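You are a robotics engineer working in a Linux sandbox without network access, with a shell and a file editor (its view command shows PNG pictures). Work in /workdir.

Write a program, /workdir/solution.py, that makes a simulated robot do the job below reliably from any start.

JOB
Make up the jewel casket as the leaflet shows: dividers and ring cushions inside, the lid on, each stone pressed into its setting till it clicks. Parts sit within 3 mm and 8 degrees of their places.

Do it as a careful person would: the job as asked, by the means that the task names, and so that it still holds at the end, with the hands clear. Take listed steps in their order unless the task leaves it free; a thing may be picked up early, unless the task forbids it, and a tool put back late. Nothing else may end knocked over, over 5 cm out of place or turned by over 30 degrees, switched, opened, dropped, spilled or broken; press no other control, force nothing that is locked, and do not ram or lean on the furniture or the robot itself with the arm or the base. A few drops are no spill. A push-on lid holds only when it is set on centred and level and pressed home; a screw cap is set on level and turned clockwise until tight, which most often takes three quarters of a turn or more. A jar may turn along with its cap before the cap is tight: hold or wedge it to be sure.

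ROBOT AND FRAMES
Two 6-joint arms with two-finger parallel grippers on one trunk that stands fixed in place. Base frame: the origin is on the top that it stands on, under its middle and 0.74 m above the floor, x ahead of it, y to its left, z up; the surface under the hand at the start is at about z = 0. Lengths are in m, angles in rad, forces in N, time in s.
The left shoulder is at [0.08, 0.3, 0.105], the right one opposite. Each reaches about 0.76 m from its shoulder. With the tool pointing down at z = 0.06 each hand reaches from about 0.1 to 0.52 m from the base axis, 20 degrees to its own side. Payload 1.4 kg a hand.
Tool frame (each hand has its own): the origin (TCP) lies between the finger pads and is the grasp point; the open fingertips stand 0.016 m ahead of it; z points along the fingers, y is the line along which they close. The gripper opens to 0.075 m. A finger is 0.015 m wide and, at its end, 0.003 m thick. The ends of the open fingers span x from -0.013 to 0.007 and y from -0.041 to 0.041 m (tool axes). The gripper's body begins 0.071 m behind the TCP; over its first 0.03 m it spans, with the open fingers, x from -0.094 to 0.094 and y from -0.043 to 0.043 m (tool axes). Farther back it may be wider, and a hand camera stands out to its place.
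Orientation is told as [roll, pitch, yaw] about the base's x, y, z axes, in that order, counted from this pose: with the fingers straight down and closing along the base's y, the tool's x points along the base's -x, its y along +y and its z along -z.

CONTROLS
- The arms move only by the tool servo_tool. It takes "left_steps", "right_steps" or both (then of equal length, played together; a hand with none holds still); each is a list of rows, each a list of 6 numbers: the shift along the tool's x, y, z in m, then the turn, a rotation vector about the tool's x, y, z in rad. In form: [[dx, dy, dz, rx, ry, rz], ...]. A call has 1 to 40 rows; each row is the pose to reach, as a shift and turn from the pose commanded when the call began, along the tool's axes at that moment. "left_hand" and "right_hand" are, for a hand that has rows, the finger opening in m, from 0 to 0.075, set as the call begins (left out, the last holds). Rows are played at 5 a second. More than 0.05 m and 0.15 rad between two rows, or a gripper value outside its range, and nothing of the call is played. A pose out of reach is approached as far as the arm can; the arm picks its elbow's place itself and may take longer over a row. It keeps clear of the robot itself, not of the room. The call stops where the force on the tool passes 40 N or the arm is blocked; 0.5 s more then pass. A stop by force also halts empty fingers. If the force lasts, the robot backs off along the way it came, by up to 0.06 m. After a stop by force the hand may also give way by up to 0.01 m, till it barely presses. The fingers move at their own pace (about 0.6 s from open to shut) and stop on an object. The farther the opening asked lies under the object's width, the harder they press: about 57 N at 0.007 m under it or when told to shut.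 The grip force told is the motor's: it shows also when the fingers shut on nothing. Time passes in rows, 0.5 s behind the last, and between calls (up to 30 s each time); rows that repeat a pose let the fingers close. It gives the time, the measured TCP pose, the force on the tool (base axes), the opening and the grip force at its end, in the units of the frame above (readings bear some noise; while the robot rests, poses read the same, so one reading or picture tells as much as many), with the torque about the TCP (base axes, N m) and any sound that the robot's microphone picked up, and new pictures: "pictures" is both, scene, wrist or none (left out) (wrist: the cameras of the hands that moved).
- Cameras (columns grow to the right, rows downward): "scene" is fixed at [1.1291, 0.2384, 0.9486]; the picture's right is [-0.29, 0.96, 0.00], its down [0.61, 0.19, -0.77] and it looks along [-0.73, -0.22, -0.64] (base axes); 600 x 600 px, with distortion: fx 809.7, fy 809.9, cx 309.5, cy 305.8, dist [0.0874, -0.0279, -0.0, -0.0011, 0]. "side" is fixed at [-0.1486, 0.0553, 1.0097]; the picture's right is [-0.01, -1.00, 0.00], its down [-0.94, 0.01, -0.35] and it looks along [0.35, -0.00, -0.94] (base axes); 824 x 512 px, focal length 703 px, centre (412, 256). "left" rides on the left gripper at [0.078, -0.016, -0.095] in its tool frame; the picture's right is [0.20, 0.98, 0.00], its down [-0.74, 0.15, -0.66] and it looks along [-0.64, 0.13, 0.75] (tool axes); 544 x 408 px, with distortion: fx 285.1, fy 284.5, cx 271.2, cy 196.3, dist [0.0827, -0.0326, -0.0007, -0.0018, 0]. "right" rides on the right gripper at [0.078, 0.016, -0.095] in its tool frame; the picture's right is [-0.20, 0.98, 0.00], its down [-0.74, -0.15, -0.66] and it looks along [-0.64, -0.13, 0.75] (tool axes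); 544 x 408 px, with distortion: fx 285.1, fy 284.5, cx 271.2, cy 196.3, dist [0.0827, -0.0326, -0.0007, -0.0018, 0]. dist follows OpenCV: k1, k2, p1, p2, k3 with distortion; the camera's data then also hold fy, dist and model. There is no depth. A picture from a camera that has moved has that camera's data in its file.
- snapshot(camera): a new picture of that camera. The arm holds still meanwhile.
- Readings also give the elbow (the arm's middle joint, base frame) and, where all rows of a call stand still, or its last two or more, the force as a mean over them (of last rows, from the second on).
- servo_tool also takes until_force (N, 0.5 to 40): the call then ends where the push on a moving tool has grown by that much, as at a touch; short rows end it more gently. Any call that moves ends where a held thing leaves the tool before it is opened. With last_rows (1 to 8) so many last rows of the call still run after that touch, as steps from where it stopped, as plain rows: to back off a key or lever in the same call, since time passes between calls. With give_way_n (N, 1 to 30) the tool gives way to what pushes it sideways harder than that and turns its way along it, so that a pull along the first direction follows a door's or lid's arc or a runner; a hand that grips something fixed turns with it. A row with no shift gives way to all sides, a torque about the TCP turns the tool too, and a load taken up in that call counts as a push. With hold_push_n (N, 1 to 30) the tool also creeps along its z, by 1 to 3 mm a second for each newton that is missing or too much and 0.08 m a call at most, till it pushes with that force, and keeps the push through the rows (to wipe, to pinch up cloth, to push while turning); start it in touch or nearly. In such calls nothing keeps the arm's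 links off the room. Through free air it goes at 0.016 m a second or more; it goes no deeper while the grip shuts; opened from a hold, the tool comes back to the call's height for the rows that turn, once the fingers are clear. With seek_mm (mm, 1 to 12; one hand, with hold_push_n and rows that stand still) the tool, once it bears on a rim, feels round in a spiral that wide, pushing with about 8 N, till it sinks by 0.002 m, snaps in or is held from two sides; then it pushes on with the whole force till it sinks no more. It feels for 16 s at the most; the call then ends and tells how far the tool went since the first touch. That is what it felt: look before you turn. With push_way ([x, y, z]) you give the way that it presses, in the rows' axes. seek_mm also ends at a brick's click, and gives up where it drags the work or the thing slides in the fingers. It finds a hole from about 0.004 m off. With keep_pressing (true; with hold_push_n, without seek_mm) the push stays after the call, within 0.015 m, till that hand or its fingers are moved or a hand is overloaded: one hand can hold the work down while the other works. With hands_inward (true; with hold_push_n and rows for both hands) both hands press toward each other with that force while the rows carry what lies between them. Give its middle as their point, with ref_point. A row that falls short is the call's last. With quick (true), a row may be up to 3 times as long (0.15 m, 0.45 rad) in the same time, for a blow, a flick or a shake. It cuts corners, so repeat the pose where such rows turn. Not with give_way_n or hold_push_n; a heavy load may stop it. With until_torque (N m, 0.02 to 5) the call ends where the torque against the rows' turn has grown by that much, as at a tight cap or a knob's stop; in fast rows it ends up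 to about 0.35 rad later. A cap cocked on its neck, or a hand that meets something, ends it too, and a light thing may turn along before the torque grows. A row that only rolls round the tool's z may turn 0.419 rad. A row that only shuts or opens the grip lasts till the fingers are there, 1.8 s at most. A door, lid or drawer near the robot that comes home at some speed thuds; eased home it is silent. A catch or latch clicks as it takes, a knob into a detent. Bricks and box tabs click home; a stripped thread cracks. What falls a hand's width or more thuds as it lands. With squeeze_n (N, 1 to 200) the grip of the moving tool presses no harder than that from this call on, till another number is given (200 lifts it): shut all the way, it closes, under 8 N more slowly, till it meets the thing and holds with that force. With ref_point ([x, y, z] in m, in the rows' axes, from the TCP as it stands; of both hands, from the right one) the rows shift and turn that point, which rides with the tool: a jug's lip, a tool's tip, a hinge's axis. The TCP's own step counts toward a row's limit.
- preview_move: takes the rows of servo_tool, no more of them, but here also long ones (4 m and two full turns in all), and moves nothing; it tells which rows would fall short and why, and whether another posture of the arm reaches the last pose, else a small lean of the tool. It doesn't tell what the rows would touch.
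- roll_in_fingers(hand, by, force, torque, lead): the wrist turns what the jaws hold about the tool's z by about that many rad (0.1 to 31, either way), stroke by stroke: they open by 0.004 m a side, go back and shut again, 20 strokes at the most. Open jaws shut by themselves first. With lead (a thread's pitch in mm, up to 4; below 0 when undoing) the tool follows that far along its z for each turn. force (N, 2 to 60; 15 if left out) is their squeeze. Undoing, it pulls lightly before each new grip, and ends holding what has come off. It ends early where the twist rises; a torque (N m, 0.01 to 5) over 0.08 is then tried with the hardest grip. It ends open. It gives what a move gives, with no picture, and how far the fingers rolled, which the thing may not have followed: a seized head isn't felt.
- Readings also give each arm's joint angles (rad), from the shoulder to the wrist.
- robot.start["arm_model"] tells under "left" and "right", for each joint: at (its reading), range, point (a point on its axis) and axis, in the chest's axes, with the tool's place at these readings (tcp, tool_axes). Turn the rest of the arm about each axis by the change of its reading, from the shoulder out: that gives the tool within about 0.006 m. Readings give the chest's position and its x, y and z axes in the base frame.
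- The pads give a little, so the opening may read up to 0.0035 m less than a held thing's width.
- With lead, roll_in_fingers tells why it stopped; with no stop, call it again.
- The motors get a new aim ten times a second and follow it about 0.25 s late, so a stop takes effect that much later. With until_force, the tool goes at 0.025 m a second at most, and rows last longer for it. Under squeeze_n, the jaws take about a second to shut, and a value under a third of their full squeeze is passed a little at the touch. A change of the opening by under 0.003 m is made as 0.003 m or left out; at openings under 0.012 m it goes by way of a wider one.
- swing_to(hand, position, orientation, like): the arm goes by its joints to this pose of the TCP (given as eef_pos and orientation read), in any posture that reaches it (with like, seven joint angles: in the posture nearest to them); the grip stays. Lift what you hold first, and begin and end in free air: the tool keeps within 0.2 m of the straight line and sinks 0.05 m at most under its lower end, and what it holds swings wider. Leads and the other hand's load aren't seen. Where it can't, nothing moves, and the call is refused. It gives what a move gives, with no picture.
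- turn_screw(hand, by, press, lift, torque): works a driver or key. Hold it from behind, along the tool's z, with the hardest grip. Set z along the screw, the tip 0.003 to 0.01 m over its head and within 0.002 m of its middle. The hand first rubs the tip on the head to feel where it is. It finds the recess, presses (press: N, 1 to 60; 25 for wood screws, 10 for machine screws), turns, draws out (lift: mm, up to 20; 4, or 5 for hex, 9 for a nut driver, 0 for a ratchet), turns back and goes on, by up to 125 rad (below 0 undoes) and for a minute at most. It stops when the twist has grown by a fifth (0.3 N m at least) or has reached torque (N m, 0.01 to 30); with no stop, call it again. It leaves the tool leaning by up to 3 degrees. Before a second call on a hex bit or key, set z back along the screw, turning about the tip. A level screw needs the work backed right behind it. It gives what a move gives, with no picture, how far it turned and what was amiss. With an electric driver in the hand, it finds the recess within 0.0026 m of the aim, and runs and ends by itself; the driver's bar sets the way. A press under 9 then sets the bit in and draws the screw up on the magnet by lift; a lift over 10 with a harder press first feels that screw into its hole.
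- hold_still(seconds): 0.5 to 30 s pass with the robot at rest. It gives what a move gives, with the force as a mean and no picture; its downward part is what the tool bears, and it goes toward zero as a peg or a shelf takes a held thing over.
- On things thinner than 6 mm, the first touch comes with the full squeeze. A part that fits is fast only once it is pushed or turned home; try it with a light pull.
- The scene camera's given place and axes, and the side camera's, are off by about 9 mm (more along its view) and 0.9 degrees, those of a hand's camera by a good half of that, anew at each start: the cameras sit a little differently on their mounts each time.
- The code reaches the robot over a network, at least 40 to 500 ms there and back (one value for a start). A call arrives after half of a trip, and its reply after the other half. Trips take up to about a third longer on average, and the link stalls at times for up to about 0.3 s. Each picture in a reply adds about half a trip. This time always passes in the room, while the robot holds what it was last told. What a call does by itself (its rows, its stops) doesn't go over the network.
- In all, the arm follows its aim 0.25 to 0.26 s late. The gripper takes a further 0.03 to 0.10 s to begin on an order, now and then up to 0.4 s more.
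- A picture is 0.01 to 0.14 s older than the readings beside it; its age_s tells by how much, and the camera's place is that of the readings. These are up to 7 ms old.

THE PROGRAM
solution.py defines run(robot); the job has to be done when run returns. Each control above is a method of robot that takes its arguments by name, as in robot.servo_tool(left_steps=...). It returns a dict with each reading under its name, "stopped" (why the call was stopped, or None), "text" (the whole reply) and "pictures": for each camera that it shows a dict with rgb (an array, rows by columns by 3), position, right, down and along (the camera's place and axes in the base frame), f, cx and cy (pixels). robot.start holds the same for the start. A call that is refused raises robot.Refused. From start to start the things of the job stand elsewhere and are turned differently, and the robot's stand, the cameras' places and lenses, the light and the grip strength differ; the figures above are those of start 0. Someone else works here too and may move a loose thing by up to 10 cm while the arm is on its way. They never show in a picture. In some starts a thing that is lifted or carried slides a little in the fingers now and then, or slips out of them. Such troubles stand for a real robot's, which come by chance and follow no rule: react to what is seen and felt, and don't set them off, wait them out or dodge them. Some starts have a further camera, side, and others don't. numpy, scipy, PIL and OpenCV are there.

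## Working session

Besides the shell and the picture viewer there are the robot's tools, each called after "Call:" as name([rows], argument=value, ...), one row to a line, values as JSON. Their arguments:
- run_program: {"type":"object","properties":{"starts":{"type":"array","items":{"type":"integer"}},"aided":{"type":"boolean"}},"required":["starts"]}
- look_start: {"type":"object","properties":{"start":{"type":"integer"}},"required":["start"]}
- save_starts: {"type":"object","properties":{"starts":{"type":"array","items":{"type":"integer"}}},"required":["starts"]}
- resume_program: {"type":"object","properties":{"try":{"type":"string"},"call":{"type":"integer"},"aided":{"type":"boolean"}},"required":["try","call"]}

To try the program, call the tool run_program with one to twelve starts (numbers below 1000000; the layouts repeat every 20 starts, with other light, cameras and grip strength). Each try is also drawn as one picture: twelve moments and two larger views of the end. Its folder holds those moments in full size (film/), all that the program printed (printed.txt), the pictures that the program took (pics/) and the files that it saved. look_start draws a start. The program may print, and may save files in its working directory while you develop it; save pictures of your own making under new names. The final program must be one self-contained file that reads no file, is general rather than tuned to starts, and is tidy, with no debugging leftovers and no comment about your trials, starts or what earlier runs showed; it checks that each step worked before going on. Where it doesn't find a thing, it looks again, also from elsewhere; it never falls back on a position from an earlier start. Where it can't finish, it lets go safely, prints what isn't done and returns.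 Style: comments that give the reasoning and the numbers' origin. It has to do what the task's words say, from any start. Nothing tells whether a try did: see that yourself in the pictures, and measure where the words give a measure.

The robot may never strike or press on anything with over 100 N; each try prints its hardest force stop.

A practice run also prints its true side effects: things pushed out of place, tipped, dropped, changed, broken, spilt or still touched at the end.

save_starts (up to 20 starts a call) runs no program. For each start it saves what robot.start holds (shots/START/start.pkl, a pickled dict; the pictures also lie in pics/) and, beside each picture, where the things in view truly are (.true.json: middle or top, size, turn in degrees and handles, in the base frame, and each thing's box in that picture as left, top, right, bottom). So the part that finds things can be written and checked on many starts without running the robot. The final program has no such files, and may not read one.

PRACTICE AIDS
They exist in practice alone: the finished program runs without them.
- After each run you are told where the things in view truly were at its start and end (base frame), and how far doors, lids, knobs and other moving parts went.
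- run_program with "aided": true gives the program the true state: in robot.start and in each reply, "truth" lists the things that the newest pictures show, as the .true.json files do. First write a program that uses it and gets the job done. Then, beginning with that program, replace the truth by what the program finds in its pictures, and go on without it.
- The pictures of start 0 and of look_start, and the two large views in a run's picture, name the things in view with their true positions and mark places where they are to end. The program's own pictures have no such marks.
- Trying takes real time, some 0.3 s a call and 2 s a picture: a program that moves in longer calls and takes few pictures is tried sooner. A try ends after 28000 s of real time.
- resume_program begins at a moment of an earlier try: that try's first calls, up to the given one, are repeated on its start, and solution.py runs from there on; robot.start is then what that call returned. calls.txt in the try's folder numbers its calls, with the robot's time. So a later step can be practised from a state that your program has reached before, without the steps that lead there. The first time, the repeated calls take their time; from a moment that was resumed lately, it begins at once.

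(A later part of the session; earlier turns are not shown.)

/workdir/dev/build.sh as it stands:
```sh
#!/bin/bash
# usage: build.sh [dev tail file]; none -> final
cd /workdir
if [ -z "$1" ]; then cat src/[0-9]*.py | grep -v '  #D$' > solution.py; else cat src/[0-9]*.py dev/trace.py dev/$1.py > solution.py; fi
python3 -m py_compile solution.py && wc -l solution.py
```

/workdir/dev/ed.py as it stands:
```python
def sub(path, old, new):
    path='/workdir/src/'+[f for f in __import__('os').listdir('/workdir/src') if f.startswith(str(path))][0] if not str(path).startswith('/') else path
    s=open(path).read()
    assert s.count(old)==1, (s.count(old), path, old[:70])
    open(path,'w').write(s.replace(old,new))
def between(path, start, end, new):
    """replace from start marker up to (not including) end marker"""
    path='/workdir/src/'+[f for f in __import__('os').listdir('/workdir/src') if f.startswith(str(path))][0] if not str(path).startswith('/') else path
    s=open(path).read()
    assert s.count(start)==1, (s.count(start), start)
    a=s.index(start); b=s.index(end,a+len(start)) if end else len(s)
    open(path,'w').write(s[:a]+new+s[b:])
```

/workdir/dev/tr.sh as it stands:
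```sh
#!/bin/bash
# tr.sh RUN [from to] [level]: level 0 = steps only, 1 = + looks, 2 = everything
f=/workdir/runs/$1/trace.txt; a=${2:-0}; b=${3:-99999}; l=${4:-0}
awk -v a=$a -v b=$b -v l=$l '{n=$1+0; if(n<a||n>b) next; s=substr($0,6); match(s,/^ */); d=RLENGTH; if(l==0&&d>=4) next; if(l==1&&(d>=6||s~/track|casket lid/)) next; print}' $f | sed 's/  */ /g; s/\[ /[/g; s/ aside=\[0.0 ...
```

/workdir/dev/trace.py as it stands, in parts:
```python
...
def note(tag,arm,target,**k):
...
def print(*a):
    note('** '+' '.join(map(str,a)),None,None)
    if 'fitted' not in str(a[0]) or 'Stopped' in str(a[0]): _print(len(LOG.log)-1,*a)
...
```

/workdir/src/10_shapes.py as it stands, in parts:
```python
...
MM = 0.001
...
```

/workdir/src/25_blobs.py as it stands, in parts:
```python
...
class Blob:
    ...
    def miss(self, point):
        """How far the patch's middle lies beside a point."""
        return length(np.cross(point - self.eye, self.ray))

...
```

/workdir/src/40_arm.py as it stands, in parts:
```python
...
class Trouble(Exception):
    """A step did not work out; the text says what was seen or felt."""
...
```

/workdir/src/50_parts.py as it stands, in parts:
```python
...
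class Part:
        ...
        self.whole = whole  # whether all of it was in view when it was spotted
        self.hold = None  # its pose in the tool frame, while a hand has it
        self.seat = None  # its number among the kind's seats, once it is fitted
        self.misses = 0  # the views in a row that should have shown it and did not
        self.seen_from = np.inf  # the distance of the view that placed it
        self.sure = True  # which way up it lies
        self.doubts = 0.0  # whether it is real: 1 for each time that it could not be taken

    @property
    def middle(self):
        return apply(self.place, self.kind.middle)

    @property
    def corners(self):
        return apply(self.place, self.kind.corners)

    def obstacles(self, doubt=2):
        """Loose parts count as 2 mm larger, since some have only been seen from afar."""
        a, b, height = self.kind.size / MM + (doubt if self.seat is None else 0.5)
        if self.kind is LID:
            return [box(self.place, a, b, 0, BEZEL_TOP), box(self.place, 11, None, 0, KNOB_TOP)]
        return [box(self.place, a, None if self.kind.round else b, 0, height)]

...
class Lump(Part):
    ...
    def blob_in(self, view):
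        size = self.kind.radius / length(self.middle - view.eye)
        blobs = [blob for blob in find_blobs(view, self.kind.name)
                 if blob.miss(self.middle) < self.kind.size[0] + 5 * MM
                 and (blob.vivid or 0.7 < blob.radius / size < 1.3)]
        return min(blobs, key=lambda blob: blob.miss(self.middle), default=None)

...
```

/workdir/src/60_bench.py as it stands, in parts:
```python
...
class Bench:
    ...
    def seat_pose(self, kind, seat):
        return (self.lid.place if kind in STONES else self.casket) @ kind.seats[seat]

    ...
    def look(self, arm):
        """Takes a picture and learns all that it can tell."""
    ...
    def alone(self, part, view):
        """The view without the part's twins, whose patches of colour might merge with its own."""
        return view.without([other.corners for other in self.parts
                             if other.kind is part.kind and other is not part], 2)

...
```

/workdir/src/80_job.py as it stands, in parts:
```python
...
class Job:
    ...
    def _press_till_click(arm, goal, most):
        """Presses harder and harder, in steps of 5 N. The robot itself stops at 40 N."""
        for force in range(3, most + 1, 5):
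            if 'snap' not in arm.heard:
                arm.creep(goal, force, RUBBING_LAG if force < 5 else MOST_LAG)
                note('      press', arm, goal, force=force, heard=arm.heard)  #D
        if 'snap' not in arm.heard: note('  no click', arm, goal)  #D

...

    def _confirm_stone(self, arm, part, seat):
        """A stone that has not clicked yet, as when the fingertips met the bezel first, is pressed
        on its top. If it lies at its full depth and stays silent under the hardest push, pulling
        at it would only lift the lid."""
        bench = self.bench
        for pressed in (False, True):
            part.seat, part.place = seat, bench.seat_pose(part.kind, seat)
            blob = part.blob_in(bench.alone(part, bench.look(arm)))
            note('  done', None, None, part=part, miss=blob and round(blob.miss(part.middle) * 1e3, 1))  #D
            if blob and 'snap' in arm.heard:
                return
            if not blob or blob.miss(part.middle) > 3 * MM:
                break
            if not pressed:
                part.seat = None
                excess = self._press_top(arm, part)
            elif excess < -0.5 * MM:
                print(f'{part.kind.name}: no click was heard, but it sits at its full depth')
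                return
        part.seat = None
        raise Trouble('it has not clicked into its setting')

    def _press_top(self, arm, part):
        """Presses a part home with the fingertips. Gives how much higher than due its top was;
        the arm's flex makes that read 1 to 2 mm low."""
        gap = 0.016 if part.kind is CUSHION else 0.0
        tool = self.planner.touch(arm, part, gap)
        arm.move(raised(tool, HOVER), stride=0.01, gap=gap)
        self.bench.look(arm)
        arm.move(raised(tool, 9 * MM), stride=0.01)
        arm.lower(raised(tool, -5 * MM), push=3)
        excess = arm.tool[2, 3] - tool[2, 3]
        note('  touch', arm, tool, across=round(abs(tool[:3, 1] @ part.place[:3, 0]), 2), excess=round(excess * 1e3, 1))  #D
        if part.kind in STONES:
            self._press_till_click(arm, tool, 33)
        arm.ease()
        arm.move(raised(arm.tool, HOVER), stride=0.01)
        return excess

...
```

```bash
cd /workdir && grep -n "pop" runs/0{19,20,21}*/trace.txt | head; bash dev/tr.sh 020_start9 680 725 2; echo; for r in 020_start7 020_start11; do grep -n "pop" runs/$r/trace.txt | head -1; done
```

```text
runs/020_start11/trace.txt:860: 885 !! stopped=None heard=pop
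runs/020_start11/trace.txt:862: 886       press r d[ 0.1  1.4 -0.8] r[0.0 0.1 0.1] F[-0.9  0.1  3.9] force=3 heard=snappop
runs/020_start7/trace.txt:595: 633 !! stopped=None heard=pop
runs/020_start7/trace.txt:596: 633       press r d[ 1.8 -0.3 -0.9] r[-0.4  0.1  0.1] F[1.9 0.4 3.1] force=3 heard=snappop
runs/020_start9/trace.txt:680: 709 !! stopped=None heard=pop
runs/020_start9/trace.txt:681: 709       press r d[ 0.2  2.8 -1.4] r[ 0.3  0.1 -0.0] F[1.6 1.6 6.5] force=3 heard=snappop
runs/020_start9/trace.txt:740: 768 !! stopped=None heard=pop
 680 press r d[-1.4 0.7 1.4] r[0.0 0.1 0.2] F[0.2 0.5 14.5] force=13 heard=
 681 press r d[-1.0 0.9 -0.2] r[0.0 0.0 0.1] F[-0.3 0.5 20.4] force=18 heard=
 682 press r d[-1.5 1.7 -1.1] r[0.1 0.0 0.2] F[-0.1 0.0 26.4] force=23 heard=
 682 no click r d[-1.5 1.7 -1.1] r[0.1 0.0 0.2] at[-32 2 67]
 685 lower r d[-1.1 0.2 0.6] r[-0.2 0.5 0.1] F[-0.3 -0.3 0.9] sunk=3.2
 686 lower r d[0.4 1.2 -0.2] r[-0.0 0.1 0.0] F[0.3 -0.2 0.9] sunk=0.7
 687 press r d[0.2 2.6 0.6] r[0.4 -0.1 -0.1] F[0.4 0.7 5.2] force=3 heard=
 688 press r d[-0.1 3.0 -0.3] r[0.3 -0.0 -0.1] F[-1.8 -1.7 7.0] force=8 heard=
 689 press r d[-0.9 3.2 -0.7] r[-0.0 -0.0 -0.1] F[-1.0 -2.3 12.4] force=13 heard=
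 690 press r d[-0.8 2.8 -1.7] r[-0.2 0.3 -0.2] F[1.0 0.6 18.3] force=18 heard=
 691 press r d[-1.0 2.9 -1.9] r[-0.2 0.3 -0.0] F[0.4 0.4 22.2] force=23 heard=
 691 no click r d[-1.0 2.9 -1.9] r[-0.2 0.3 -0.0] at[-32 3 66]
 694 lower r d[0.3 3.2 -1.3] r[0.2 -0.0 0.1] F[2.3 2.8 0.2] sunk=3.1
 695 press r d[0.6 1.4 -0.8] r[1.1 -0.4 0.1] F[-0.1 0.2 5.3] force=3 heard=
 696 press r d[0.5 2.0 -1.2] r[0.2 0.1 0.1] F[-1.1 -1.7 8.2] force=8 heard=
 697 press r d[-0.3 2.3 -1.7] r[0.2 0.2 0.0] F[-0.3 1.0 14.2] force=13 heard=
 698 press r d[-1.0 2.8 -2.0] r[0.1 0.1 -0.0] F[0.8 0.3 19.5] force=18 heard=
 699 press r d[-0.9 2.7 -2.2] r[0.1 0.2 -0.0] F[-0.6 -0.5 22.7] force=23 heard=
 699 no click r d[-0.9 2.7 -2.2] r[0.1 0.2 -0.0] at[-32 3 66]
 702 press r d[-0.7 2.7 -1.1] r[0.1 0.2 0.3] F[-0.9 -1.2 6.5] force=3 heard=
 703 press r d[-0.3 2.6 -1.5] r[0.2 0.2 0.0] F[1.3 1.0 11.4] force=8 heard=
 704 press r d[-0.5 2.4 -2.1] r[0.6 -0.1 0.1] F[-1.2 0.1 17.0] force=13 heard=
 705 press r d[-0.8 2.5 -2.6] r[0.4 -0.0 -0.0] F[-0.3 -2.2 18.8] force=18 heard=
 706 press r d[-1.1 2.7 -2.8] r[0.2 0.0 0.0] F[0.1 -1.2 22.2] force=23 heard=
 706 no click r d[-1.1 2.7 -2.8] r[0.2 0.0 0.0] at[-32 3 66]
 708 !! heard=snap
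 709 !! heard=pop
 709 press r d[0.2 2.8 -1.4] r[0.3 0.1 -0.0] F[1.6 1.6 6.5] force=3 heard=snappop
 709 in r d[0.2 2.8 -1.4] r[0.3 0.1 -0.0] at[-31 3 67]
 711 !! heard=snap
 712 gap want=18.5 before=18.6 now=18.6
 715 track r d[0.9 -0.4 -0.0] r[-0.0 -0.1 0.0] at[-31 4 86] n=165 share=0.95
 715 casket lid=True n=221 share=0.8 at=[-1.0 0.3 40.6 -0.1 -0.0 89.8]
 715 done est[-31.0 0.4 56.6] y90 t0 true[-31 1 56] y88 t0
 715 ** carnelian: fitted
 715 take kind=carnelian at=[-92.9 -335.0 7.0]
 715 pick r d[58.9 339.0 36.2] r[10.4 -9.0 89.8] at[-31 4 86] est[-92.9 -335.0 7.0] y0 t0 true[-93 -336 7] y-48 t0 score=2.98 lean=12 gap=30.0
 721 track r d[0.3 0.2 -0.1] r[0.1 -0.1 -0.1] at[-94 -337 48] n=57 share=1.0
 721 casket lid=True n=0 share=0.0 at=[-1.0 0.3 40.0 0.0 0.0 89.8]
 721 locate kind=carnelian planes=[36] cost=5 margin=35 tilt=0
 721 pick r d[-2.3 1.6 -2.6] r[-49.0 -4.8 -67.7] at[-94 -337 48] est[-93.9 -336.4 7.0] y131 t0 true[-93 -336 7] y-48 t0 score=2.98 lean=12 gap=30.0

595: 633 !! stopped=None heard=pop
860: 885 !! stopped=None heard=pop
```

```bash
cd /workdir && bash dev/tr.sh 020_start9 740 790 2; echo; bash dev/tr.sh 020_start7 612 642 2; echo;  bash dev/tr.sh 020_start11 868 894 2
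```

```text
 744 track r d[0.2 0.1 -0.4] r[0.0 0.0 0.1] at[31 2 98] n=129 share=0.78
 744 casket lid=True n=212 share=0.75 at=[-0.7 0.4 39.6 -0.1 0.0 90.3]
 744 in hand planes=20 cost=12
 744 hold est[30.9 0.1 85.4] y-90 t2 true[31 1 87] y88 t3 slid=[-0.9 -0.4 -0.5 0.9 -0.7 0.0] gap=12.2
 747 track r d[0.0 0.1 0.1] r[0.1 0.0 0.1] at[29 3 88] n=129 share=0.77
 747 casket lid=True n=204 share=0.74 at=[-0.8 0.4 39.4 -0.1 0.0 90.1]
 747 in hand planes=19 cost=17
 747 hold est[29.2 0.2 75.4] y-90 t1 true[29 1 77] y89 t1 slid=[-1.2 -0.4 -0.3 0.8 -1.1 0.1] gap=12.2
 748 lower r d[0.1 0.4 16.5] r[-0.3 0.3 0.2] F[-0.8 -1.4 0.2] sunk=1.9
 749 lower r d[-0.2 0.4 15.1] r[-0.3 0.2 0.2] F[0.8 0.5 -0.4] sunk=1.4
 750 lower r d[-0.0 0.4 12.6] r[-0.0 0.1 -0.0] F[0.1 0.7 0.4] sunk=2.5
 751 lower r d[-0.6 -0.4 9.6] r[-0.1 0.1 0.0] F[0.2 1.0 0.1] sunk=3.0
 752 lower r d[-0.6 -0.5 7.8] r[-0.1 0.1 -0.0] F[-1.1 -1.8 -0.5] sunk=1.9
 753 lower r d[0.6 1.2 6.4] r[0.3 -0.2 0.0] F[0.1 -0.7 0.8] sunk=1.4
 754 lower r d[-0.5 0.0 3.5] r[0.1 -0.0 -0.0] F[-0.3 -0.4 -0.9] sunk=2.9
 755 lower r d[-0.3 0.0 2.4] r[0.2 -0.0 -0.0] F[-0.3 -0.3 0.0] sunk=1.1
 756 lower r d[-0.2 -0.2 2.7] r[0.2 -0.0 -0.0] F[2.3 2.3 0.4] sunk=-0.3
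 757 lower r d[0.4 0.2 3.0] r[-0.0 -0.1 -0.0] F[0.1 1.9 0.4] sunk=-0.6
 758 lower r d[0.4 0.5 1.4] r[0.1 -0.1 -0.0] F[-0.8 -0.5 -0.2] sunk=1.0
 759 lower r d[0.3 0.2 1.5] r[-0.0 -0.1 -0.0] F[3.3 3.6 0.8] sunk=-0.1
 760 lower r d[-0.3 -0.6 0.9] r[-0.3 0.1 -0.1] F[-0.6 -0.2 -0.8] sunk=0.6
 761 lower r d[-0.1 -0.5 0.5] r[-0.1 0.1 -0.0] F[-0.9 -0.9 0.0] sunk=0.3
 762 lower r d[-0.1 -0.5 0.4] r[-0.1 0.1 -0.0] F[-1.1 -1.9 -0.5] sunk=0.1
 763 press r d[-0.3 0.7 -0.0] r[0.2 0.2 0.0] F[0.9 1.2 4.8] force=3 heard=
 764 press r d[-0.4 1.5 -0.7] r[0.4 0.2 -0.1] F[-1.5 -0.9 6.1] force=8 heard=
 765 press r d[-0.5 1.7 -1.1] r[0.5 0.2 -0.0] F[0.3 -0.6 12.0] force=13 heard=
 766 press r d[-0.7 1.9 -1.9] r[0.5 0.2 -0.0] F[-0.2 0.8 17.2] force=18 heard=
 767 !! heard=snap
 767 press r d[-1.4 2.7 -2.7] r[0.2 0.5 0.0] F[-1.2 -2.5 18.9] force=23 heard=snap
 767 in r d[-1.4 2.7 -2.7] r[0.2 0.5 0.0] at[28 6 65]
 768 !! heard=pop
 770 gap want=18.2 before=18.3 now=18.3
 773 track r d[-0.1 0.0 -0.1] r[0.1 0.1 -0.1] at[28 6 98] n=150 share=0.9
 773 casket lid=True n=196 share=0.74 at=[-0.6 0.6 39.4 -0.0 0.0 90.4]
 773 done est[29.4 0.8 55.4] y90 t0 true[29 1 57] y89 t0
 773 ** carnelian: fitted
 773 take kind=lapis at=[10.8 108.0 19.0]
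 773 pick r d[17.2 -101.7 36.2] r[-9.3 -1.9 0.0] at[28 6 98] est[10.8 108.0 19.0] y0 t0 true[12 107 19] y140 t0 score=3.98 lean=0 gap=30.0
 778 track r d[-0.5 0.5 0.3] r[0.0 -0.1 0.1] at[-18 119 81] n=109 share=0.98
 778 casket lid=True n=73 share=0.73 at=[-0.9 0.6 40.4 0.0 0.0 90.0]
 778 locate kind=lapis planes=[36] cost=10 margin=24 tilt=0
 778 pick l d[-40.3 339.0 100.4] r[-0.2 -0.4 -14.6] at[-29 446 162] est[11.6 107.5 19.0] y48 t0 true[12 107 19] y140 t0 score=3.97 lean=0 gap=30.0
 785 mount side=left share=0.9 at=[75.5 -21.4 -97.8]
 785 track l d[0.2 -0.2 -0.0] r[-0.1 -0.0 0.1] at[13 105 64] n=126 share=1.0
 785 casket lid=True n=58 share=0.85 at=[-1.2 0.1 40.3 0.0 -0.1 90.1]
 785 locate kind=lapis planes=[36, 36] cost=16 margin=71 tilt=0
 785 pick l d[1.1 -2.4 2.5] r[-0.2 -0.3 -0.1] at[13 105 64] est[12.0 107.2 18.9] y48 t0 true[12 107 19] y140 t0 score=4.0 lean=0 gap=30.0
 787 lower l d[-0.4 -0.4 7.7] r[0.2 0.2 -0.2] F[0.7 -0.5 0.2] sunk=3.1
 788 lower l d[-0.0 -0.4 4.7] r[0.1 0.1 -0.1] F[0.6 0.0 0.3] sunk=3.0
 789 lower l d[-0.5 0.4 2.7] r[0.0 0.0 -0.1] F[1.5 -2.2 0.7] sunk=2.0
 790 lower l d[-0.2 0.0 0.5] r[0.0 0.0 -0.1] F[0.4 -0.1 0.5] sunk=2.2

 614 lower r d[0.2 0.7 1.4] r[-0.1 -0.1 0.1] F[-1.5 0.1 -1.2] sunk=1.9
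 615 lower r d[0.7 0.5 1.1] r[0.0 -0.0 0.0] F[-0.1 1.6 0.6] sunk=0.3
 616 lower r d[-0.8 0.4 -0.7] r[-0.0 0.1 0.0] F[0.9 0.0 -0.4] sunk=1.8
 617 press r d[1.4 -0.5 -0.6] r[-0.1 0.0 0.0] F[-0.5 -0.1 3.2] force=3 heard=
 618 press r d[1.6 -0.5 -0.8] r[-0.2 -0.0 0.1] F[-2.0 0.2 6.0] force=8 heard=
 619 press r d[1.7 -0.5 -1.0] r[-0.1 -0.2 -0.1] F[1.8 0.7 11.7] force=13 heard=
 620 press r d[1.6 -1.4 -2.1] r[0.1 -0.4 -0.3] F[-1.0 0.1 17.8] force=18 heard=
 621 press r d[2.0 -1.3 -2.0] r[0.0 0.2 -0.2] F[-2.3 -0.4 20.4] force=23 heard=
 621 no click r d[2.0 -1.3 -2.0] r[0.0 0.2 -0.2] at[-28 -51 67]
 624 lower r d[0.4 0.3 1.1] r[-0.1 0.1 0.2] F[0.5 -0.8 -0.4] sunk=3.2
 625 lower r d[0.6 0.2 0.0] r[-0.2 -0.1 -0.1] F[0.4 0.5 1.9] sunk=1.1
 626 press r d[-0.5 0.4 1.5] r[-0.1 -0.2 -0.1] F[4.0 -0.4 6.8] force=3 heard=
 627 press r d[-0.4 0.0 1.3] r[0.0 -0.4 -0.1] F[0.5 0.4 14.0] force=8 heard=
 628 press r d[1.5 -0.7 -1.7] r[-0.1 -0.3 0.1] F[-0.3 -0.9 15.7] force=13 heard=
 629 press r d[1.7 -0.1 -1.9] r[-0.1 -0.2 0.1] F[-0.5 -1.1 18.3] force=18 heard=
 630 press r d[1.9 -0.2 -2.0] r[-0.1 -0.2 0.0] F[-1.5 -1.7 22.8] force=23 heard=
 630 no click r d[1.9 -0.2 -2.0] r[-0.1 -0.2 0.0] at[-28 -50 67]
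 631 !! heard=snap
 633 !! heard=pop
 633 press r d[1.8 -0.3 -0.9] r[-0.4 0.1 0.1] F[1.9 0.4 3.1] force=3 heard=snappop
 633 in r d[1.8 -0.3 -0.9] r[-0.4 0.1 0.1] at[-28 -50 68]
 636 gap want=18.5 before=18.5 now=18.5
 639 track r d[0.1 0.4 0.1] r[0.1 -0.0 0.1] at[-24 -50 94] n=151 share=0.96
 639 casket lid=True n=246 share=0.81 at=[-0.2 -0.3 40.2 -0.0 -0.0 90.2]
 639 done est[-29.0 -50.4 56.2] y90 t0 true[-29 -50 57] y71 t0
 639 ** turquoise: fitted
 639 take kind=turquoise at=[57.8 -281.6 19.0]
 639 pick r d[-81.5 231.9 32.1] r[-0.4 -0.2 0.0] at[-24 -50 94] est[57.8 -281.6 19.0] y0 t0 true[58 -282 19] y-130 t0 score=4.0 lean=0 gap=30.0

 868 track r d[-0.1 0.2 -0.1] r[0.1 0.1 0.1] at[0 36 101] n=191 share=0.88
 868 casket lid=True n=163 share=0.79 at=[-0.2 -0.8 40.2 -0.0 -0.0 90.0]
 868 in hand planes=20 cost=11
 868 hold est[0.5 36.1 89.0] y-90 t0 true[0 36 90] y0 t0 slid=[-1.0 -0.1 -0.1 0.2 0.4 -0.2] gap=12.9
 871 track r d[-0.4 -0.1 0.2] r[-0.0 0.1 0.1] at[0 35 82] n=192 share=0.82
 871 casket lid=True n=151 share=0.7 at=[-0.4 -1.0 40.4 -0.0 -0.0 89.9]
 871 in hand planes=18 cost=7
 871 hold est[-0.4 35.1 70.1] y-90 t0 true[-1 35 71] y0 t0 slid=[-0.7 -0.1 -0.3 -0.1 0.5 0.3] gap=12.9
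 872 lower r d[0.0 1.2 10.4] r[0.4 0.1 0.3] F[0.0 0.2 0.4] sunk=1.8
 873 lower r d[-0.1 0.7 8.0] r[-0.1 0.1 0.1] F[1.4 0.2 0.7] sunk=2.4
 874 lower r d[-0.2 0.1 4.3] r[-0.1 0.0 0.0] F[1.9 1.3 0.0] sunk=3.7
 875 lower r d[-0.0 -0.2 2.5] r[-0.1 -0.0 0.1] F[1.8 0.7 0.9] sunk=1.8
 876 lower r d[0.3 0.1 1.0] r[0.0 -0.1 0.0] F[-0.1 0.6 0.7] sunk=1.4
 877 lower r d[0.5 0.4 -0.1] r[0.4 -0.1 0.0] F[-0.3 0.6 0.2] sunk=1.2
 878 press r d[-0.3 0.1 -0.6] r[0.2 0.1 -0.0] F[-0.3 -0.2 3.7] force=3 heard=
 879 press r d[-0.5 0.5 -1.3] r[0.1 0.4 -0.2] F[-0.4 0.6 8.3] force=8 heard=
 880 press r d[-0.8 1.0 -1.6] r[0.2 0.5 -0.1] F[1.2 0.9 12.0] force=13 heard=
 881 press r d[-0.9 1.3 -2.8] r[0.1 0.4 -0.1] F[1.5 2.0 16.4] force=18 heard=
 882 press r d[-1.0 1.2 -3.3] r[0.2 0.4 -0.1] F[2.3 2.3 22.4] force=23 heard=
 882 no click r d[-1.0 1.2 -3.3] r[0.2 0.4 -0.1] at[-1 37 65]
 884 !! heard=snap
 885 !! heard=pop
 885 lower r d[0.1 0.2 -1.2] r[0.2 0.2 0.0] F[0.0 -0.8 -0.2] sunk=2.1
 886 press r d[0.1 1.4 -0.8] r[0.0 0.1 0.1] F[-0.9 0.1 3.9] force=3 heard=snappop
 886 in r d[0.1 1.4 -0.8] r[0.0 0.1 0.1] at[0 37 68]
 889 gap want=18.9 before=18.9 now=18.9
 892 track r d[0.3 -0.0 -0.0] r[-0.0 -0.0 0.0] at[1 38 92] n=200 share=0.91
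 892 casket lid=True n=118 share=0.65 at=[-0.6 -0.5 40.1 -0.0 -0.0 89.9]
 892 done est[-0.6 35.5 56.1] y90 t0 true[0 36 57] y-1 t0
 892 ** lapis: fitted
 892 take kind=amethyst at=[104.6 -272.0 19.0]
 892 pick r d[-103.4 309.7 30.6] r[0.1 0.4 0.2] at[1 38 92] est[104.6 -272.0 19.0] y0 t0 true[105 -272 19] y53 t0 score=3.99 lean=0 gap=32.0
```

```bash
cd /workdir && cat dev/ed.py && python3 - <<'E'
import sys; sys.path.insert(0,'dev')
from ed import *
sub(40,'''    @property
    def foot(self):''','''    @property
    def clicked(self):
        """Whether a stone has snapped into its setting, and has not popped out again since."""
        return self.heard.rfind('snap') > self.heard.rfind('pop')

    @property
    def foot(self):''')
sub(80,'''            if 'snap' not in arm.heard:
                arm.creep''','''            if not arm.clicked:
                arm.creep''')
sub(80,"if 'snap' not in arm.heard: note('  no click'","if not arm.clicked: note('  no click'")
between(80,"    def _confirm_stone(","    def _press_top(",'''    def _confirm_stone(self, arm, part, seat):
        """If the fingertips met the bezel first, the stone has not clicked yet, or has popped out
        again. It is then pressed on its top. If it lies at its full depth and stays silent under
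        the hardest push, pulling at it would only lift the lid."""
        bench = self.bench
        for presses in range(3):
            part.seat, part.place = seat, bench.seat_pose(part.kind, seat)
            blob = part.blob_in(bench.alone(part, bench.look(arm)))
            note('  done', None, None, part=part, miss=blob and round(blob.miss(part.middle) * 1e3, 1))  #D
            if blob and arm.clicked:
                return
            if not blob or blob.miss(part.middle) > 3 * MM:
                break
            if presses < 2:
                part.seat = None
                excess = self._press_top(arm, part)
            elif excess < -0.5 * MM:
                print(f'{part.kind.name}: no click was heard, but it sits at its full depth')
                return
        part.seat = None
        raise Trouble('it has not clicked into its setting')

''')
E
sed -n '/def _confirm_stone/,/def _press_top/p' src/80_job.py | tail -5; bash dev/build.sh full
```

```text
def sub(path, old, new):
    path='/workdir/src/'+[f for f in __import__('os').listdir('/workdir/src') if f.startswith(str(path))][0] if not str(path).startswith('/') else path
    s=open(path).read()
    assert s.count(old)==1, (s.count(old), path, old[:70])
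    open(path,'w').write(s.replace(old,new))
def between(path, start, end, new):
    """replace from start marker up to (not including) end marker"""
    path='/workdir/src/'+[f for f in __import__('os').listdir('/workdir/src') if f.startswith(str(path))][0] if not str(path).startswith('/') else path
    s=open(path).read()
    assert s.count(start)==1, (s.count(start), start)
    a=s.index(start); b=s.index(end,a+len(start)) if end else len(s)
    open(path,'w').write(s[:a]+new+s[b:])
                return
        part.seat = None
        raise Trouble('it has not clicked into its setting')

    def _press_top(self, arm, part):
2509 solution.py
```

```bash
cd /workdir && ls runs/021_start12 runs/021_start12/* | head -30; du -sh runs; df -h /workdir | tail -1
```

```text
runs/021_start12/calls.txt
runs/021_start12/film.png
runs/021_start12/log.pkl
runs/021_start12/printed.txt
runs/021_start12/solution.py
runs/021_start12/trace.txt

runs/021_start12:
calls.txt
film
film.png
log.pkl
pics
printed.txt
solution.py
trace.txt

runs/021_start12/film:
00_0s.png
01_41s.png
02_92s.png
03_128s.png
04_201s.png
05_279s.png
06_426s.png
07_581s.png
08_719s.png
09_840s.png
10_1032s.png
11_1197s.png
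2.6G	runs
/dev/vda        252G  4.2G   78G   6% /
```

Call:
run_program(starts=[53,54,55,56,57,58,59], aided=true)

```text
start 53: the program ran to its end; ended at 1250 s after 903 calls; force stops 0; side effects: none; picture: runs/022_start53/film.png
truly, at the start (base frame, m): long divider middle [0.23, 0.252, 0.023], turned -90.0 degrees; short divider middle [0.325, 0.187, 0.023], turned 0.0 degrees; short divider middle [0.325, 0.242, 0.023], turned 0.0 degrees; ring cushion middle [0.274, 0.321, 0.022], turned 21.0 degrees; ring cushion middle [0.434, 0.353, 0.022], turned 13.0 degrees; casket lid middle [0.386, -0.123, 0.027], turned -114.0 degrees; round turquoise stone middle [0.234, -0.008, 0.019], turned -166.0 degrees; round turquoise stone middle [0.163, 0.073, 0.007], turned 8.0 degrees; round turquoise stone middle [0.393, -0.247, 0.019], turned 21.0 degrees; round turquoise stone middle [0.296, -0.254, 0.019], turned -147.0 degrees; oval carnelian stone middle [0.229, 0.104, 0.019], turned -178.0 degrees; oval carnelian stone middle [0.269, -0.071, 0.019], turned -13.0 degrees; square lapis stone middle [0.429, -0.279, 0.007], turned -178.0 degrees; square lapis stone middle [0.269, -0.169, 0.019], turned -163.0 degrees; round amethyst stone middle [0.201, -0.275, 0.007], turned 130.0 degrees; casket body middle [0.315, 0.052, 0.029], turned -90.0 degrees
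truly, at the end (base frame, m): long divider middle [0.314, 0.052, 0.027], turned -90.0 degrees; short divider middle [0.314, 0.03, 0.027], turned 0.0 degrees; short divider middle [0.314, 0.074, 0.027], turned 0.0 degrees; ring cushion middle [0.335, 0.053, 0.026], turned -90.0 degrees; ring cushion middle [0.294, 0.053, 0.026], turned -90.0 degrees; casket lid middle [0.315, 0.052, 0.055], turned -90.0 degrees; round turquoise stone middle [0.344, 0.002, 0.056], turned -30.0 degrees; round turquoise stone middle [0.286, 0.002, 0.056], turned 99.0 degrees; round turquoise stone middle [0.344, 0.102, 0.056], turned -143.0 degrees; round turquoise stone middle [0.286, 0.102, 0.056], turned -118.0 degrees; oval carnelian stone middle [0.285, 0.052, 0.056], turned 88.0 degrees; oval carnelian stone middle [0.345, 0.052, 0.056], turned -92.0 degrees; square lapis stone middle [0.315, 0.088, 0.056], turned 90.0 degrees; square lapis stone middle [0.315, 0.016, 0.056], turned 180.0 degrees; round amethyst stone middle [0.315, 0.052, 0.074], turned 0.0 degrees; casket body middle [0.315, 0.052, 0.029], turned -90.0 degrees
calls 904 pics 108 cpu 67

start 54: the program ran to its end; ended at 1152 s after 879 calls; force stops 0; side effects: none; picture: runs/022_start54/film.png
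truly, at the start (base frame, m): long divider middle [0.23, 0.102, 0.023], turned -90.0 degrees; short divider middle [0.325, 0.037, 0.023], turned 0.0 degrees; short divider middle [0.325, 0.092, 0.023], turned 0.0 degrees; ring cushion middle [0.356, 0.169, 0.022], turned -124.0 degrees; ring cushion middle [0.368, 0.24, 0.01], turned -149.0 degrees; casket lid middle [0.377, -0.273, 0.027], turned -90.0 degrees; round turquoise stone middle [0.156, -0.219, 0.007], turned 146.0 degrees; round turquoise stone middle [0.17, -0.093, 0.007], turned -33.0 degrees; round turquoise stone middle [0.255, -0.437, 0.007], turned 21.0 degrees; round turquoise stone middle [0.223, -0.384, 0.019], turned -35.0 degrees; oval carnelian stone middle [0.156, -0.342, 0.007], turned 106.0 degrees; oval carnelian stone middle [0.202, -0.427, 0.007], turned -12.0 degrees; square lapis stone middle [0.388, -0.406, 0.019], turned -104.0 degrees; square lapis stone middle [0.349, -0.398, 0.019], turned 82.0 degrees; round amethyst stone middle [0.283, -0.291, 0.019], turned -156.0 degrees; casket leaflet middle [0.569, -0.076, 0.133], turned -95.0 degrees
truly, at the end (base frame, m): long divider middle [0.315, -0.098, 0.027], turned -90.0 degrees; short divider middle [0.315, -0.121, 0.027], turned 0.0 degrees; short divider middle [0.315, -0.076, 0.027], turned 0.0 degrees; ring cushion middle [0.293, -0.097, 0.026], turned -91.0 degrees; casket lid middle [0.314, -0.098, 0.055], turned -90.0 degrees; round turquoise stone middle [0.285, -0.148, 0.056], turned -153.0 degrees; round turquoise stone middle [0.343, -0.148, 0.056], turned 31.0 degrees; round turquoise stone middle [0.343, -0.048, 0.056], turned 113.0 degrees; round turquoise stone middle [0.285, -0.048, 0.056], turned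 29.0 degrees; oval carnelian stone middle [0.344, -0.098, 0.056], turned 89.0 degrees; oval carnelian stone middle [0.284, -0.098, 0.056], turned 89.0 degrees; square lapis stone middle [0.314, -0.062, 0.056], turned 0.0 degrees; square lapis stone middle [0.314, -0.134, 0.056], turned -180.0 degrees; round amethyst stone middle [0.314, -0.098, 0.074], turned -94.0 degrees; casket body middle [0.315, -0.098, 0.029], turned -90.0 degrees; casket board middle [0.315, -0.098, 0.011], turned -90.0 degrees
553 turquoise: it is no longer where it was
calls 880 pics 108 cpu 65

start 55: the program ran to its end; ended at 1388 s after 981 calls; force stops 0; side effects: none; picture: runs/022_start55/film.png
truly, at the start (base frame, m): long divider middle [0.23, 0.202, 0.023], turned -90.0 degrees; short divider middle [0.325, 0.137, 0.023], turned 0.0 degrees; short divider middle [0.325, 0.192, 0.023], turned 0.0 degrees; ring cushion middle [0.264, 0.33, 0.016], turned 12.0 degrees; ring cushion middle [0.41, 0.321, 0.018], turned -171.0 degrees; casket lid middle [0.377, -0.173, 0.027], turned -90.0 degrees; round turquoise stone middle [0.175, -0.102, 0.007], turned 17.0 degrees; round turquoise stone middle [0.164, -0.23, 0.007], turned -30.0 degrees; round turquoise stone middle [0.208, -0.284, 0.019], turned 27.0 degrees; round turquoise stone middle [0.405, -0.306, 0.019], turned -134.0 degrees; oval carnelian stone middle [0.15, -0.085, 0.007], turned 120.0 degrees; oval carnelian stone middle [0.358, -0.34, 0.007], turned -28.0 degrees; square lapis stone middle [0.314, -0.298, 0.019], turned -5.0 degrees; square lapis stone middle [0.208, -0.333, 0.007], turned 51.0 degrees; round amethyst stone middle [0.261, -0.175, 0.019], turned -87.0 degrees;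 casket body middle [0.315, 0.002, 0.029], turned -90.0 degrees
truly, at the end (base frame, m): long divider middle [0.314, 0.002, 0.027], turned -90.0 degrees; short divider middle [0.315, -0.02, 0.027], turned 0.0 degrees; short divider middle [0.314, 0.024, 0.027], turned 0.0 degrees; ring cushion middle [0.334, 0.003, 0.026], turned 91.0 degrees; ring cushion middle [0.294, 0.003, 0.026], turned -90.0 degrees; casket lid middle [0.315, 0.002, 0.055], turned -90.0 degrees; round turquoise stone middle [0.286, -0.048, 0.056], turned 47.0 degrees; round turquoise stone middle [0.344, -0.048, 0.056], turned 91.0 degrees; round turquoise stone middle [0.286, 0.052, 0.056], turned 58.0 degrees; round turquoise stone middle [0.344, 0.052, 0.056], turned 30.0 degrees; oval carnelian stone middle [0.285, 0.002, 0.056], turned -90.0 degrees; oval carnelian stone middle [0.345, 0.002, 0.056], turned -88.0 degrees; square lapis stone middle [0.315, -0.034, 0.056], turned 90.0 degrees; square lapis stone middle [0.315, 0.038, 0.056], turned 90.0 degrees; round amethyst stone middle [0.315, 0.002, 0.074], turned 38.0 degrees; casket body middle [0.315, 0.002, 0.029], turned -90.0 degrees
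778 carnelian: it slipped out of the fingers
787 carnelian: it is no longer where it was
calls 982 pics 119 cpu 80

start 56: the program ran to its end; ended at 1573 s after 1373 calls; force stops 0; side effects: none; picture: runs/022_start56/film.png
truly, at the start (base frame, m): long divider middle [0.18, 0.102, 0.023], turned -90.0 degrees; short divider middle [0.275, 0.037, 0.023], turned 0.0 degrees; short divider middle [0.275, 0.092, 0.023], turned 0.0 degrees; ring cushion middle [0.294, 0.195, 0.022], turned -122.0 degrees; ring cushion middle [0.401, 0.175, 0.018], turned -5.0 degrees; casket lid middle [0.327, -0.273, 0.027], turned -90.0 degrees; round turquoise stone middle [0.169, -0.13, 0.019], turned 14.0 degrees; round turquoise stone middle [0.143, -0.189, 0.019], turned 159.0 degrees; round turquoise stone middle [0.259, -0.273, 0.019], turned 18.0 degrees; round turquoise stone middle [0.223, -0.192, 0.019], turned 118.0 degrees; oval carnelian stone middle [0.185, -0.191, 0.019], turned 92.0 degrees; oval carnelian stone middle [0.366, -0.43, 0.007], turned 38.0 degrees; square lapis stone middle [0.19, -0.435, 0.007], turned -83.0 degrees; square lapis stone middle [0.164, -0.405, 0.019], turned -117.0 degrees; round amethyst stone middle [0.325, -0.395, 0.019], turned 77.0 degrees; casket leaflet middle [0.521, -0.123, 0.133], turned -91.0 degrees
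truly, at the end (base frame, m): long divider middle [0.265, -0.098, 0.027], turned -90.0 degrees; short divider middle [0.265, -0.076, 0.027], turned -180.0 degrees; short divider middle [0.265, -0.121, 0.027], turned 0.0 degrees; ring cushion middle [0.245, -0.099, 0.026], turned 90.0 degrees; ring cushion middle [0.285, -0.098, 0.026], turned 90.0 degrees; casket lid middle [0.265, -0.099, 0.055], turned -90.0 degrees; round turquoise stone middle [0.294, -0.049, 0.056], turned 179.0 degrees; round turquoise stone middle [0.236, -0.049, 0.056], turned -111.0 degrees; round turquoise stone middle [0.236, -0.149, 0.056], turned 110.0 degrees; round turquoise stone middle [0.294, -0.149, 0.056], turned -151.0 degrees; oval carnelian stone middle [0.235, -0.099, 0.056], turned 91.0 degrees; oval carnelian stone middle [0.295, -0.099, 0.056], turned 89.0 degrees; square lapis stone middle [0.265, -0.063, 0.056], turned 0.0 degrees; square lapis stone middle [0.265, -0.135, 0.056], turned 0.0 degrees; round amethyst stone middle [0.265, -0.099, 0.074], turned 167.0 degrees; nail brush middle [0.412, 0.6, 0.177], turned -90.0 degrees
257 short divider: it does not clear the rim
285 short divider: it does not clear the rim
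325 short divider: it does not clear the rim
355 short divider: it does not clear the rim
380 short divider: it does not clear the rim
577 cushion: it does not go in between the dividers
665 cushion: it does not go in between the dividers
762 cushion: the fingers came down on something
calls 1374 pics 142 cpu 93

start 57: the program ran to its end; ended at 1377 s after 920 calls; force stops 0; side effects: none; picture: runs/022_start57/film.png
truly, at the start (base frame, m): long divider middle [0.23, 0.202, 0.023], turned -90.0 degrees; short divider middle [0.325, 0.137, 0.023], turned 0.0 degrees; short divider middle [0.325, 0.192, 0.023], turned 0.0 degrees; ring cushion middle [0.387, 0.252, 0.022], turned -2.0 degrees; ring cushion middle [0.224, 0.321, 0.019], turned 46.0 degrees; casket lid middle [0.377, -0.173, 0.027], turned -90.0 degrees; round turquoise stone middle [0.22, -0.021, 0.019], turned -65.0 degrees; round turquoise stone middle [0.197, -0.202, 0.019], turned 16.0 degrees; round turquoise stone middle [0.425, -0.299, 0.019], turned -147.0 degrees; round turquoise stone middle [0.384, -0.287, 0.019], turned -109.0 degrees; oval carnelian stone middle [0.158, -0.156, 0.007], turned -152.0 degrees; oval carnelian stone middle [0.26, -0.241, 0.019], turned 41.0 degrees; square lapis stone middle [0.342, -0.328, 0.007], turned 132.0 degrees; square lapis stone middle [0.433, -0.262, 0.019], turned -99.0 degrees; round amethyst stone middle [0.33, -0.294, 0.019], turned -5.0 degrees; casket body middle [0.315, 0.002, 0.029], turned -90.0 degrees
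truly, at the end (base frame, m): long divider middle [0.315, 0.001, 0.027], turned -90.0 degrees; short divider middle [0.315, -0.021, 0.027], turned 0.0 degrees; short divider middle [0.315, 0.024, 0.027], turned 0.0 degrees; ring cushion middle [0.335, 0.002, 0.026], turned -90.0 degrees; ring cushion middle [0.294, 0.0, 0.026], turned -89.0 degrees; casket lid middle [0.315, 0.001, 0.055], turned -90.0 degrees; round turquoise stone middle [0.344, -0.049, 0.056], turned -49.0 degrees; round turquoise stone middle [0.286, -0.048, 0.056], turned -164.0 degrees; round turquoise stone middle [0.345, 0.051, 0.056], turned 2.0 degrees; round turquoise stone middle [0.287, 0.052, 0.056], turned 24.0 degrees; oval carnelian stone middle [0.285, 0.002, 0.056], turned 87.0 degrees; oval carnelian stone middle [0.345, 0.001, 0.056], turned 88.0 degrees; square lapis stone middle [0.315, 0.037, 0.056], turned 180.0 degrees; square lapis stone middle [0.315, -0.035, 0.056], turned 0.0 degrees; round amethyst stone middle [0.315, 0.001, 0.074], turned 128.0 degrees; nail brush middle [0.462, 0.7, 0.177], turned -90.0 degrees
374 cushion: it slipped out of the fingers
calls 921 pics 112 cpu 66

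start 58: the program ran to its end; ended at 1091 s after 963 calls; force stops 0; side effects: none; picture: runs/022_start58/film.png
truly, at the start (base frame, m): long divider middle [0.23, 0.202, 0.023], turned -90.0 degrees; short divider middle [0.325, 0.137, 0.023], turned 0.0 degrees; short divider middle [0.325, 0.192, 0.023], turned 0.0 degrees; ring cushion middle [0.387, 0.336, 0.016], turned 132.0 degrees; ring cushion middle [0.3, 0.277, 0.022], turned -54.0 degrees; casket lid middle [0.377, -0.173, 0.027], turned -90.0 degrees; round turquoise stone middle [0.221, 0.031, 0.019], turned 86.0 degrees; round turquoise stone middle [0.197, -0.185, 0.019], turned 178.0 degrees; round turquoise stone middle [0.284, -0.213, 0.019], turned 170.0 degrees; round turquoise stone middle [0.411, -0.325, 0.007], turned 155.0 degrees; oval carnelian stone middle [0.179, 0.01, 0.007], turned -94.0 degrees; oval carnelian stone middle [0.269, -0.264, 0.019], turned 11.0 degrees; square lapis stone middle [0.26, -0.102, 0.019], turned 77.0 degrees; square lapis stone middle [0.359, -0.265, 0.019], turned 149.0 degrees; round amethyst stone middle [0.338, -0.331, 0.007], turned 26.0 degrees; casket body middle [0.315, 0.002, 0.029], turned -90.0 degrees
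truly, at the end (base frame, m): long divider middle [0.314, 0.002, 0.027], turned -90.0 degrees; short divider middle [0.314, -0.02, 0.027], turned 0.0 degrees; short divider middle [0.315, 0.024, 0.027], turned 0.0 degrees; ring cushion middle [0.334, 0.002, 0.026], turned 90.0 degrees; ring cushion middle [0.294, 0.001, 0.026], turned -90.0 degrees; casket lid middle [0.314, 0.002, 0.055], turned -90.0 degrees; round turquoise stone middle [0.285, -0.047, 0.056], turned -127.0 degrees; round turquoise stone middle [0.343, -0.048, 0.056], turned -151.0 degrees; round turquoise stone middle [0.285, 0.053, 0.056], turned -42.0 degrees; round turquoise stone middle [0.343, 0.052, 0.056], turned 55.0 degrees; oval carnelian stone middle [0.284, 0.003, 0.056], turned 91.0 degrees; oval carnelian stone middle [0.344, 0.002, 0.056], turned 88.0 degrees; square lapis stone middle [0.314, -0.034, 0.056], turned 0.0 degrees; square lapis stone middle [0.314, 0.038, 0.056], turned -180.0 degrees; round amethyst stone middle [0.314, 0.002, 0.074], turned -115.0 degrees; nail brush middle [0.462, 0.7, 0.177], turned -90.0 degrees
calls 964 pics 116 cpu 68

start 59: the program ran to its end; ended at 1694 s after 1234 calls; force stops 0; side effects: none; picture: runs/022_start59/film.png
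truly, at the start (base frame, m): long divider middle [0.18, 0.252, 0.023], turned -90.0 degrees; short divider middle [0.275, 0.187, 0.023], turned 0.0 degrees; short divider middle [0.275, 0.242, 0.023], turned 0.0 degrees; ring cushion middle [0.277, 0.389, 0.01], turned 102.0 degrees; ring cushion middle [0.384, 0.335, 0.022], turned 110.0 degrees; casket lid middle [0.327, -0.123, 0.027], turned -90.0 degrees; round turquoise stone middle [0.154, -0.024, 0.019], turned 75.0 degrees; round turquoise stone middle [0.127, -0.076, 0.007], turned 89.0 degrees; round turquoise stone middle [0.252, -0.275, 0.007], turned 29.0 degrees; round turquoise stone middle [0.27, -0.227, 0.019], turned 26.0 degrees; oval carnelian stone middle [0.105, 0.177, 0.007], turned -177.0 degrees; oval carnelian stone middle [0.225, 0.158, 0.019], turned -4.0 degrees; square lapis stone middle [0.259, -0.105, 0.019], turned -177.0 degrees; square lapis stone middle [0.343, -0.282, 0.007], turned 175.0 degrees; round amethyst stone middle [0.309, -0.273, 0.007], turned -13.0 degrees; casket body middle [0.265, 0.052, 0.029], turned -90.0 degrees
truly, at the end (base frame, m): long divider middle [0.265, 0.052, 0.027], turned -90.0 degrees; short divider middle [0.265, 0.03, 0.027], turned 0.0 degrees; short divider middle [0.265, 0.075, 0.027], turned 0.0 degrees; ring cushion middle [0.285, 0.051, 0.026], turned 90.0 degrees; ring cushion middle [0.245, 0.052, 0.026], turned 90.0 degrees; casket lid middle [0.265, 0.052, 0.055], turned -90.0 degrees; round turquoise stone middle [0.295, 0.002, 0.056], turned -120.0 degrees; round turquoise stone middle [0.237, 0.002, 0.056], turned -29.0 degrees; round turquoise stone middle [0.294, 0.102, 0.056], turned 123.0 degrees; round turquoise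 stone middle [0.236, 0.102, 0.056], turned -137.0 degrees; oval carnelian stone middle [0.295, 0.052, 0.056], turned 92.0 degrees; oval carnelian stone middle [0.235, 0.052, 0.056], turned -88.0 degrees; square lapis stone middle [0.265, 0.016, 0.056], turned 90.0 degrees; square lapis stone middle [0.265, 0.088, 0.056], turned -90.0 degrees; round amethyst stone middle [0.265, 0.052, 0.074], turned -146.0 degrees; casket body middle [0.265, 0.052, 0.029], turned -90.0 degrees
252 short divider: it does not go into its slots
787 turquoise: the fingers came down on something
calls 1235 pics 155 cpu 148
```

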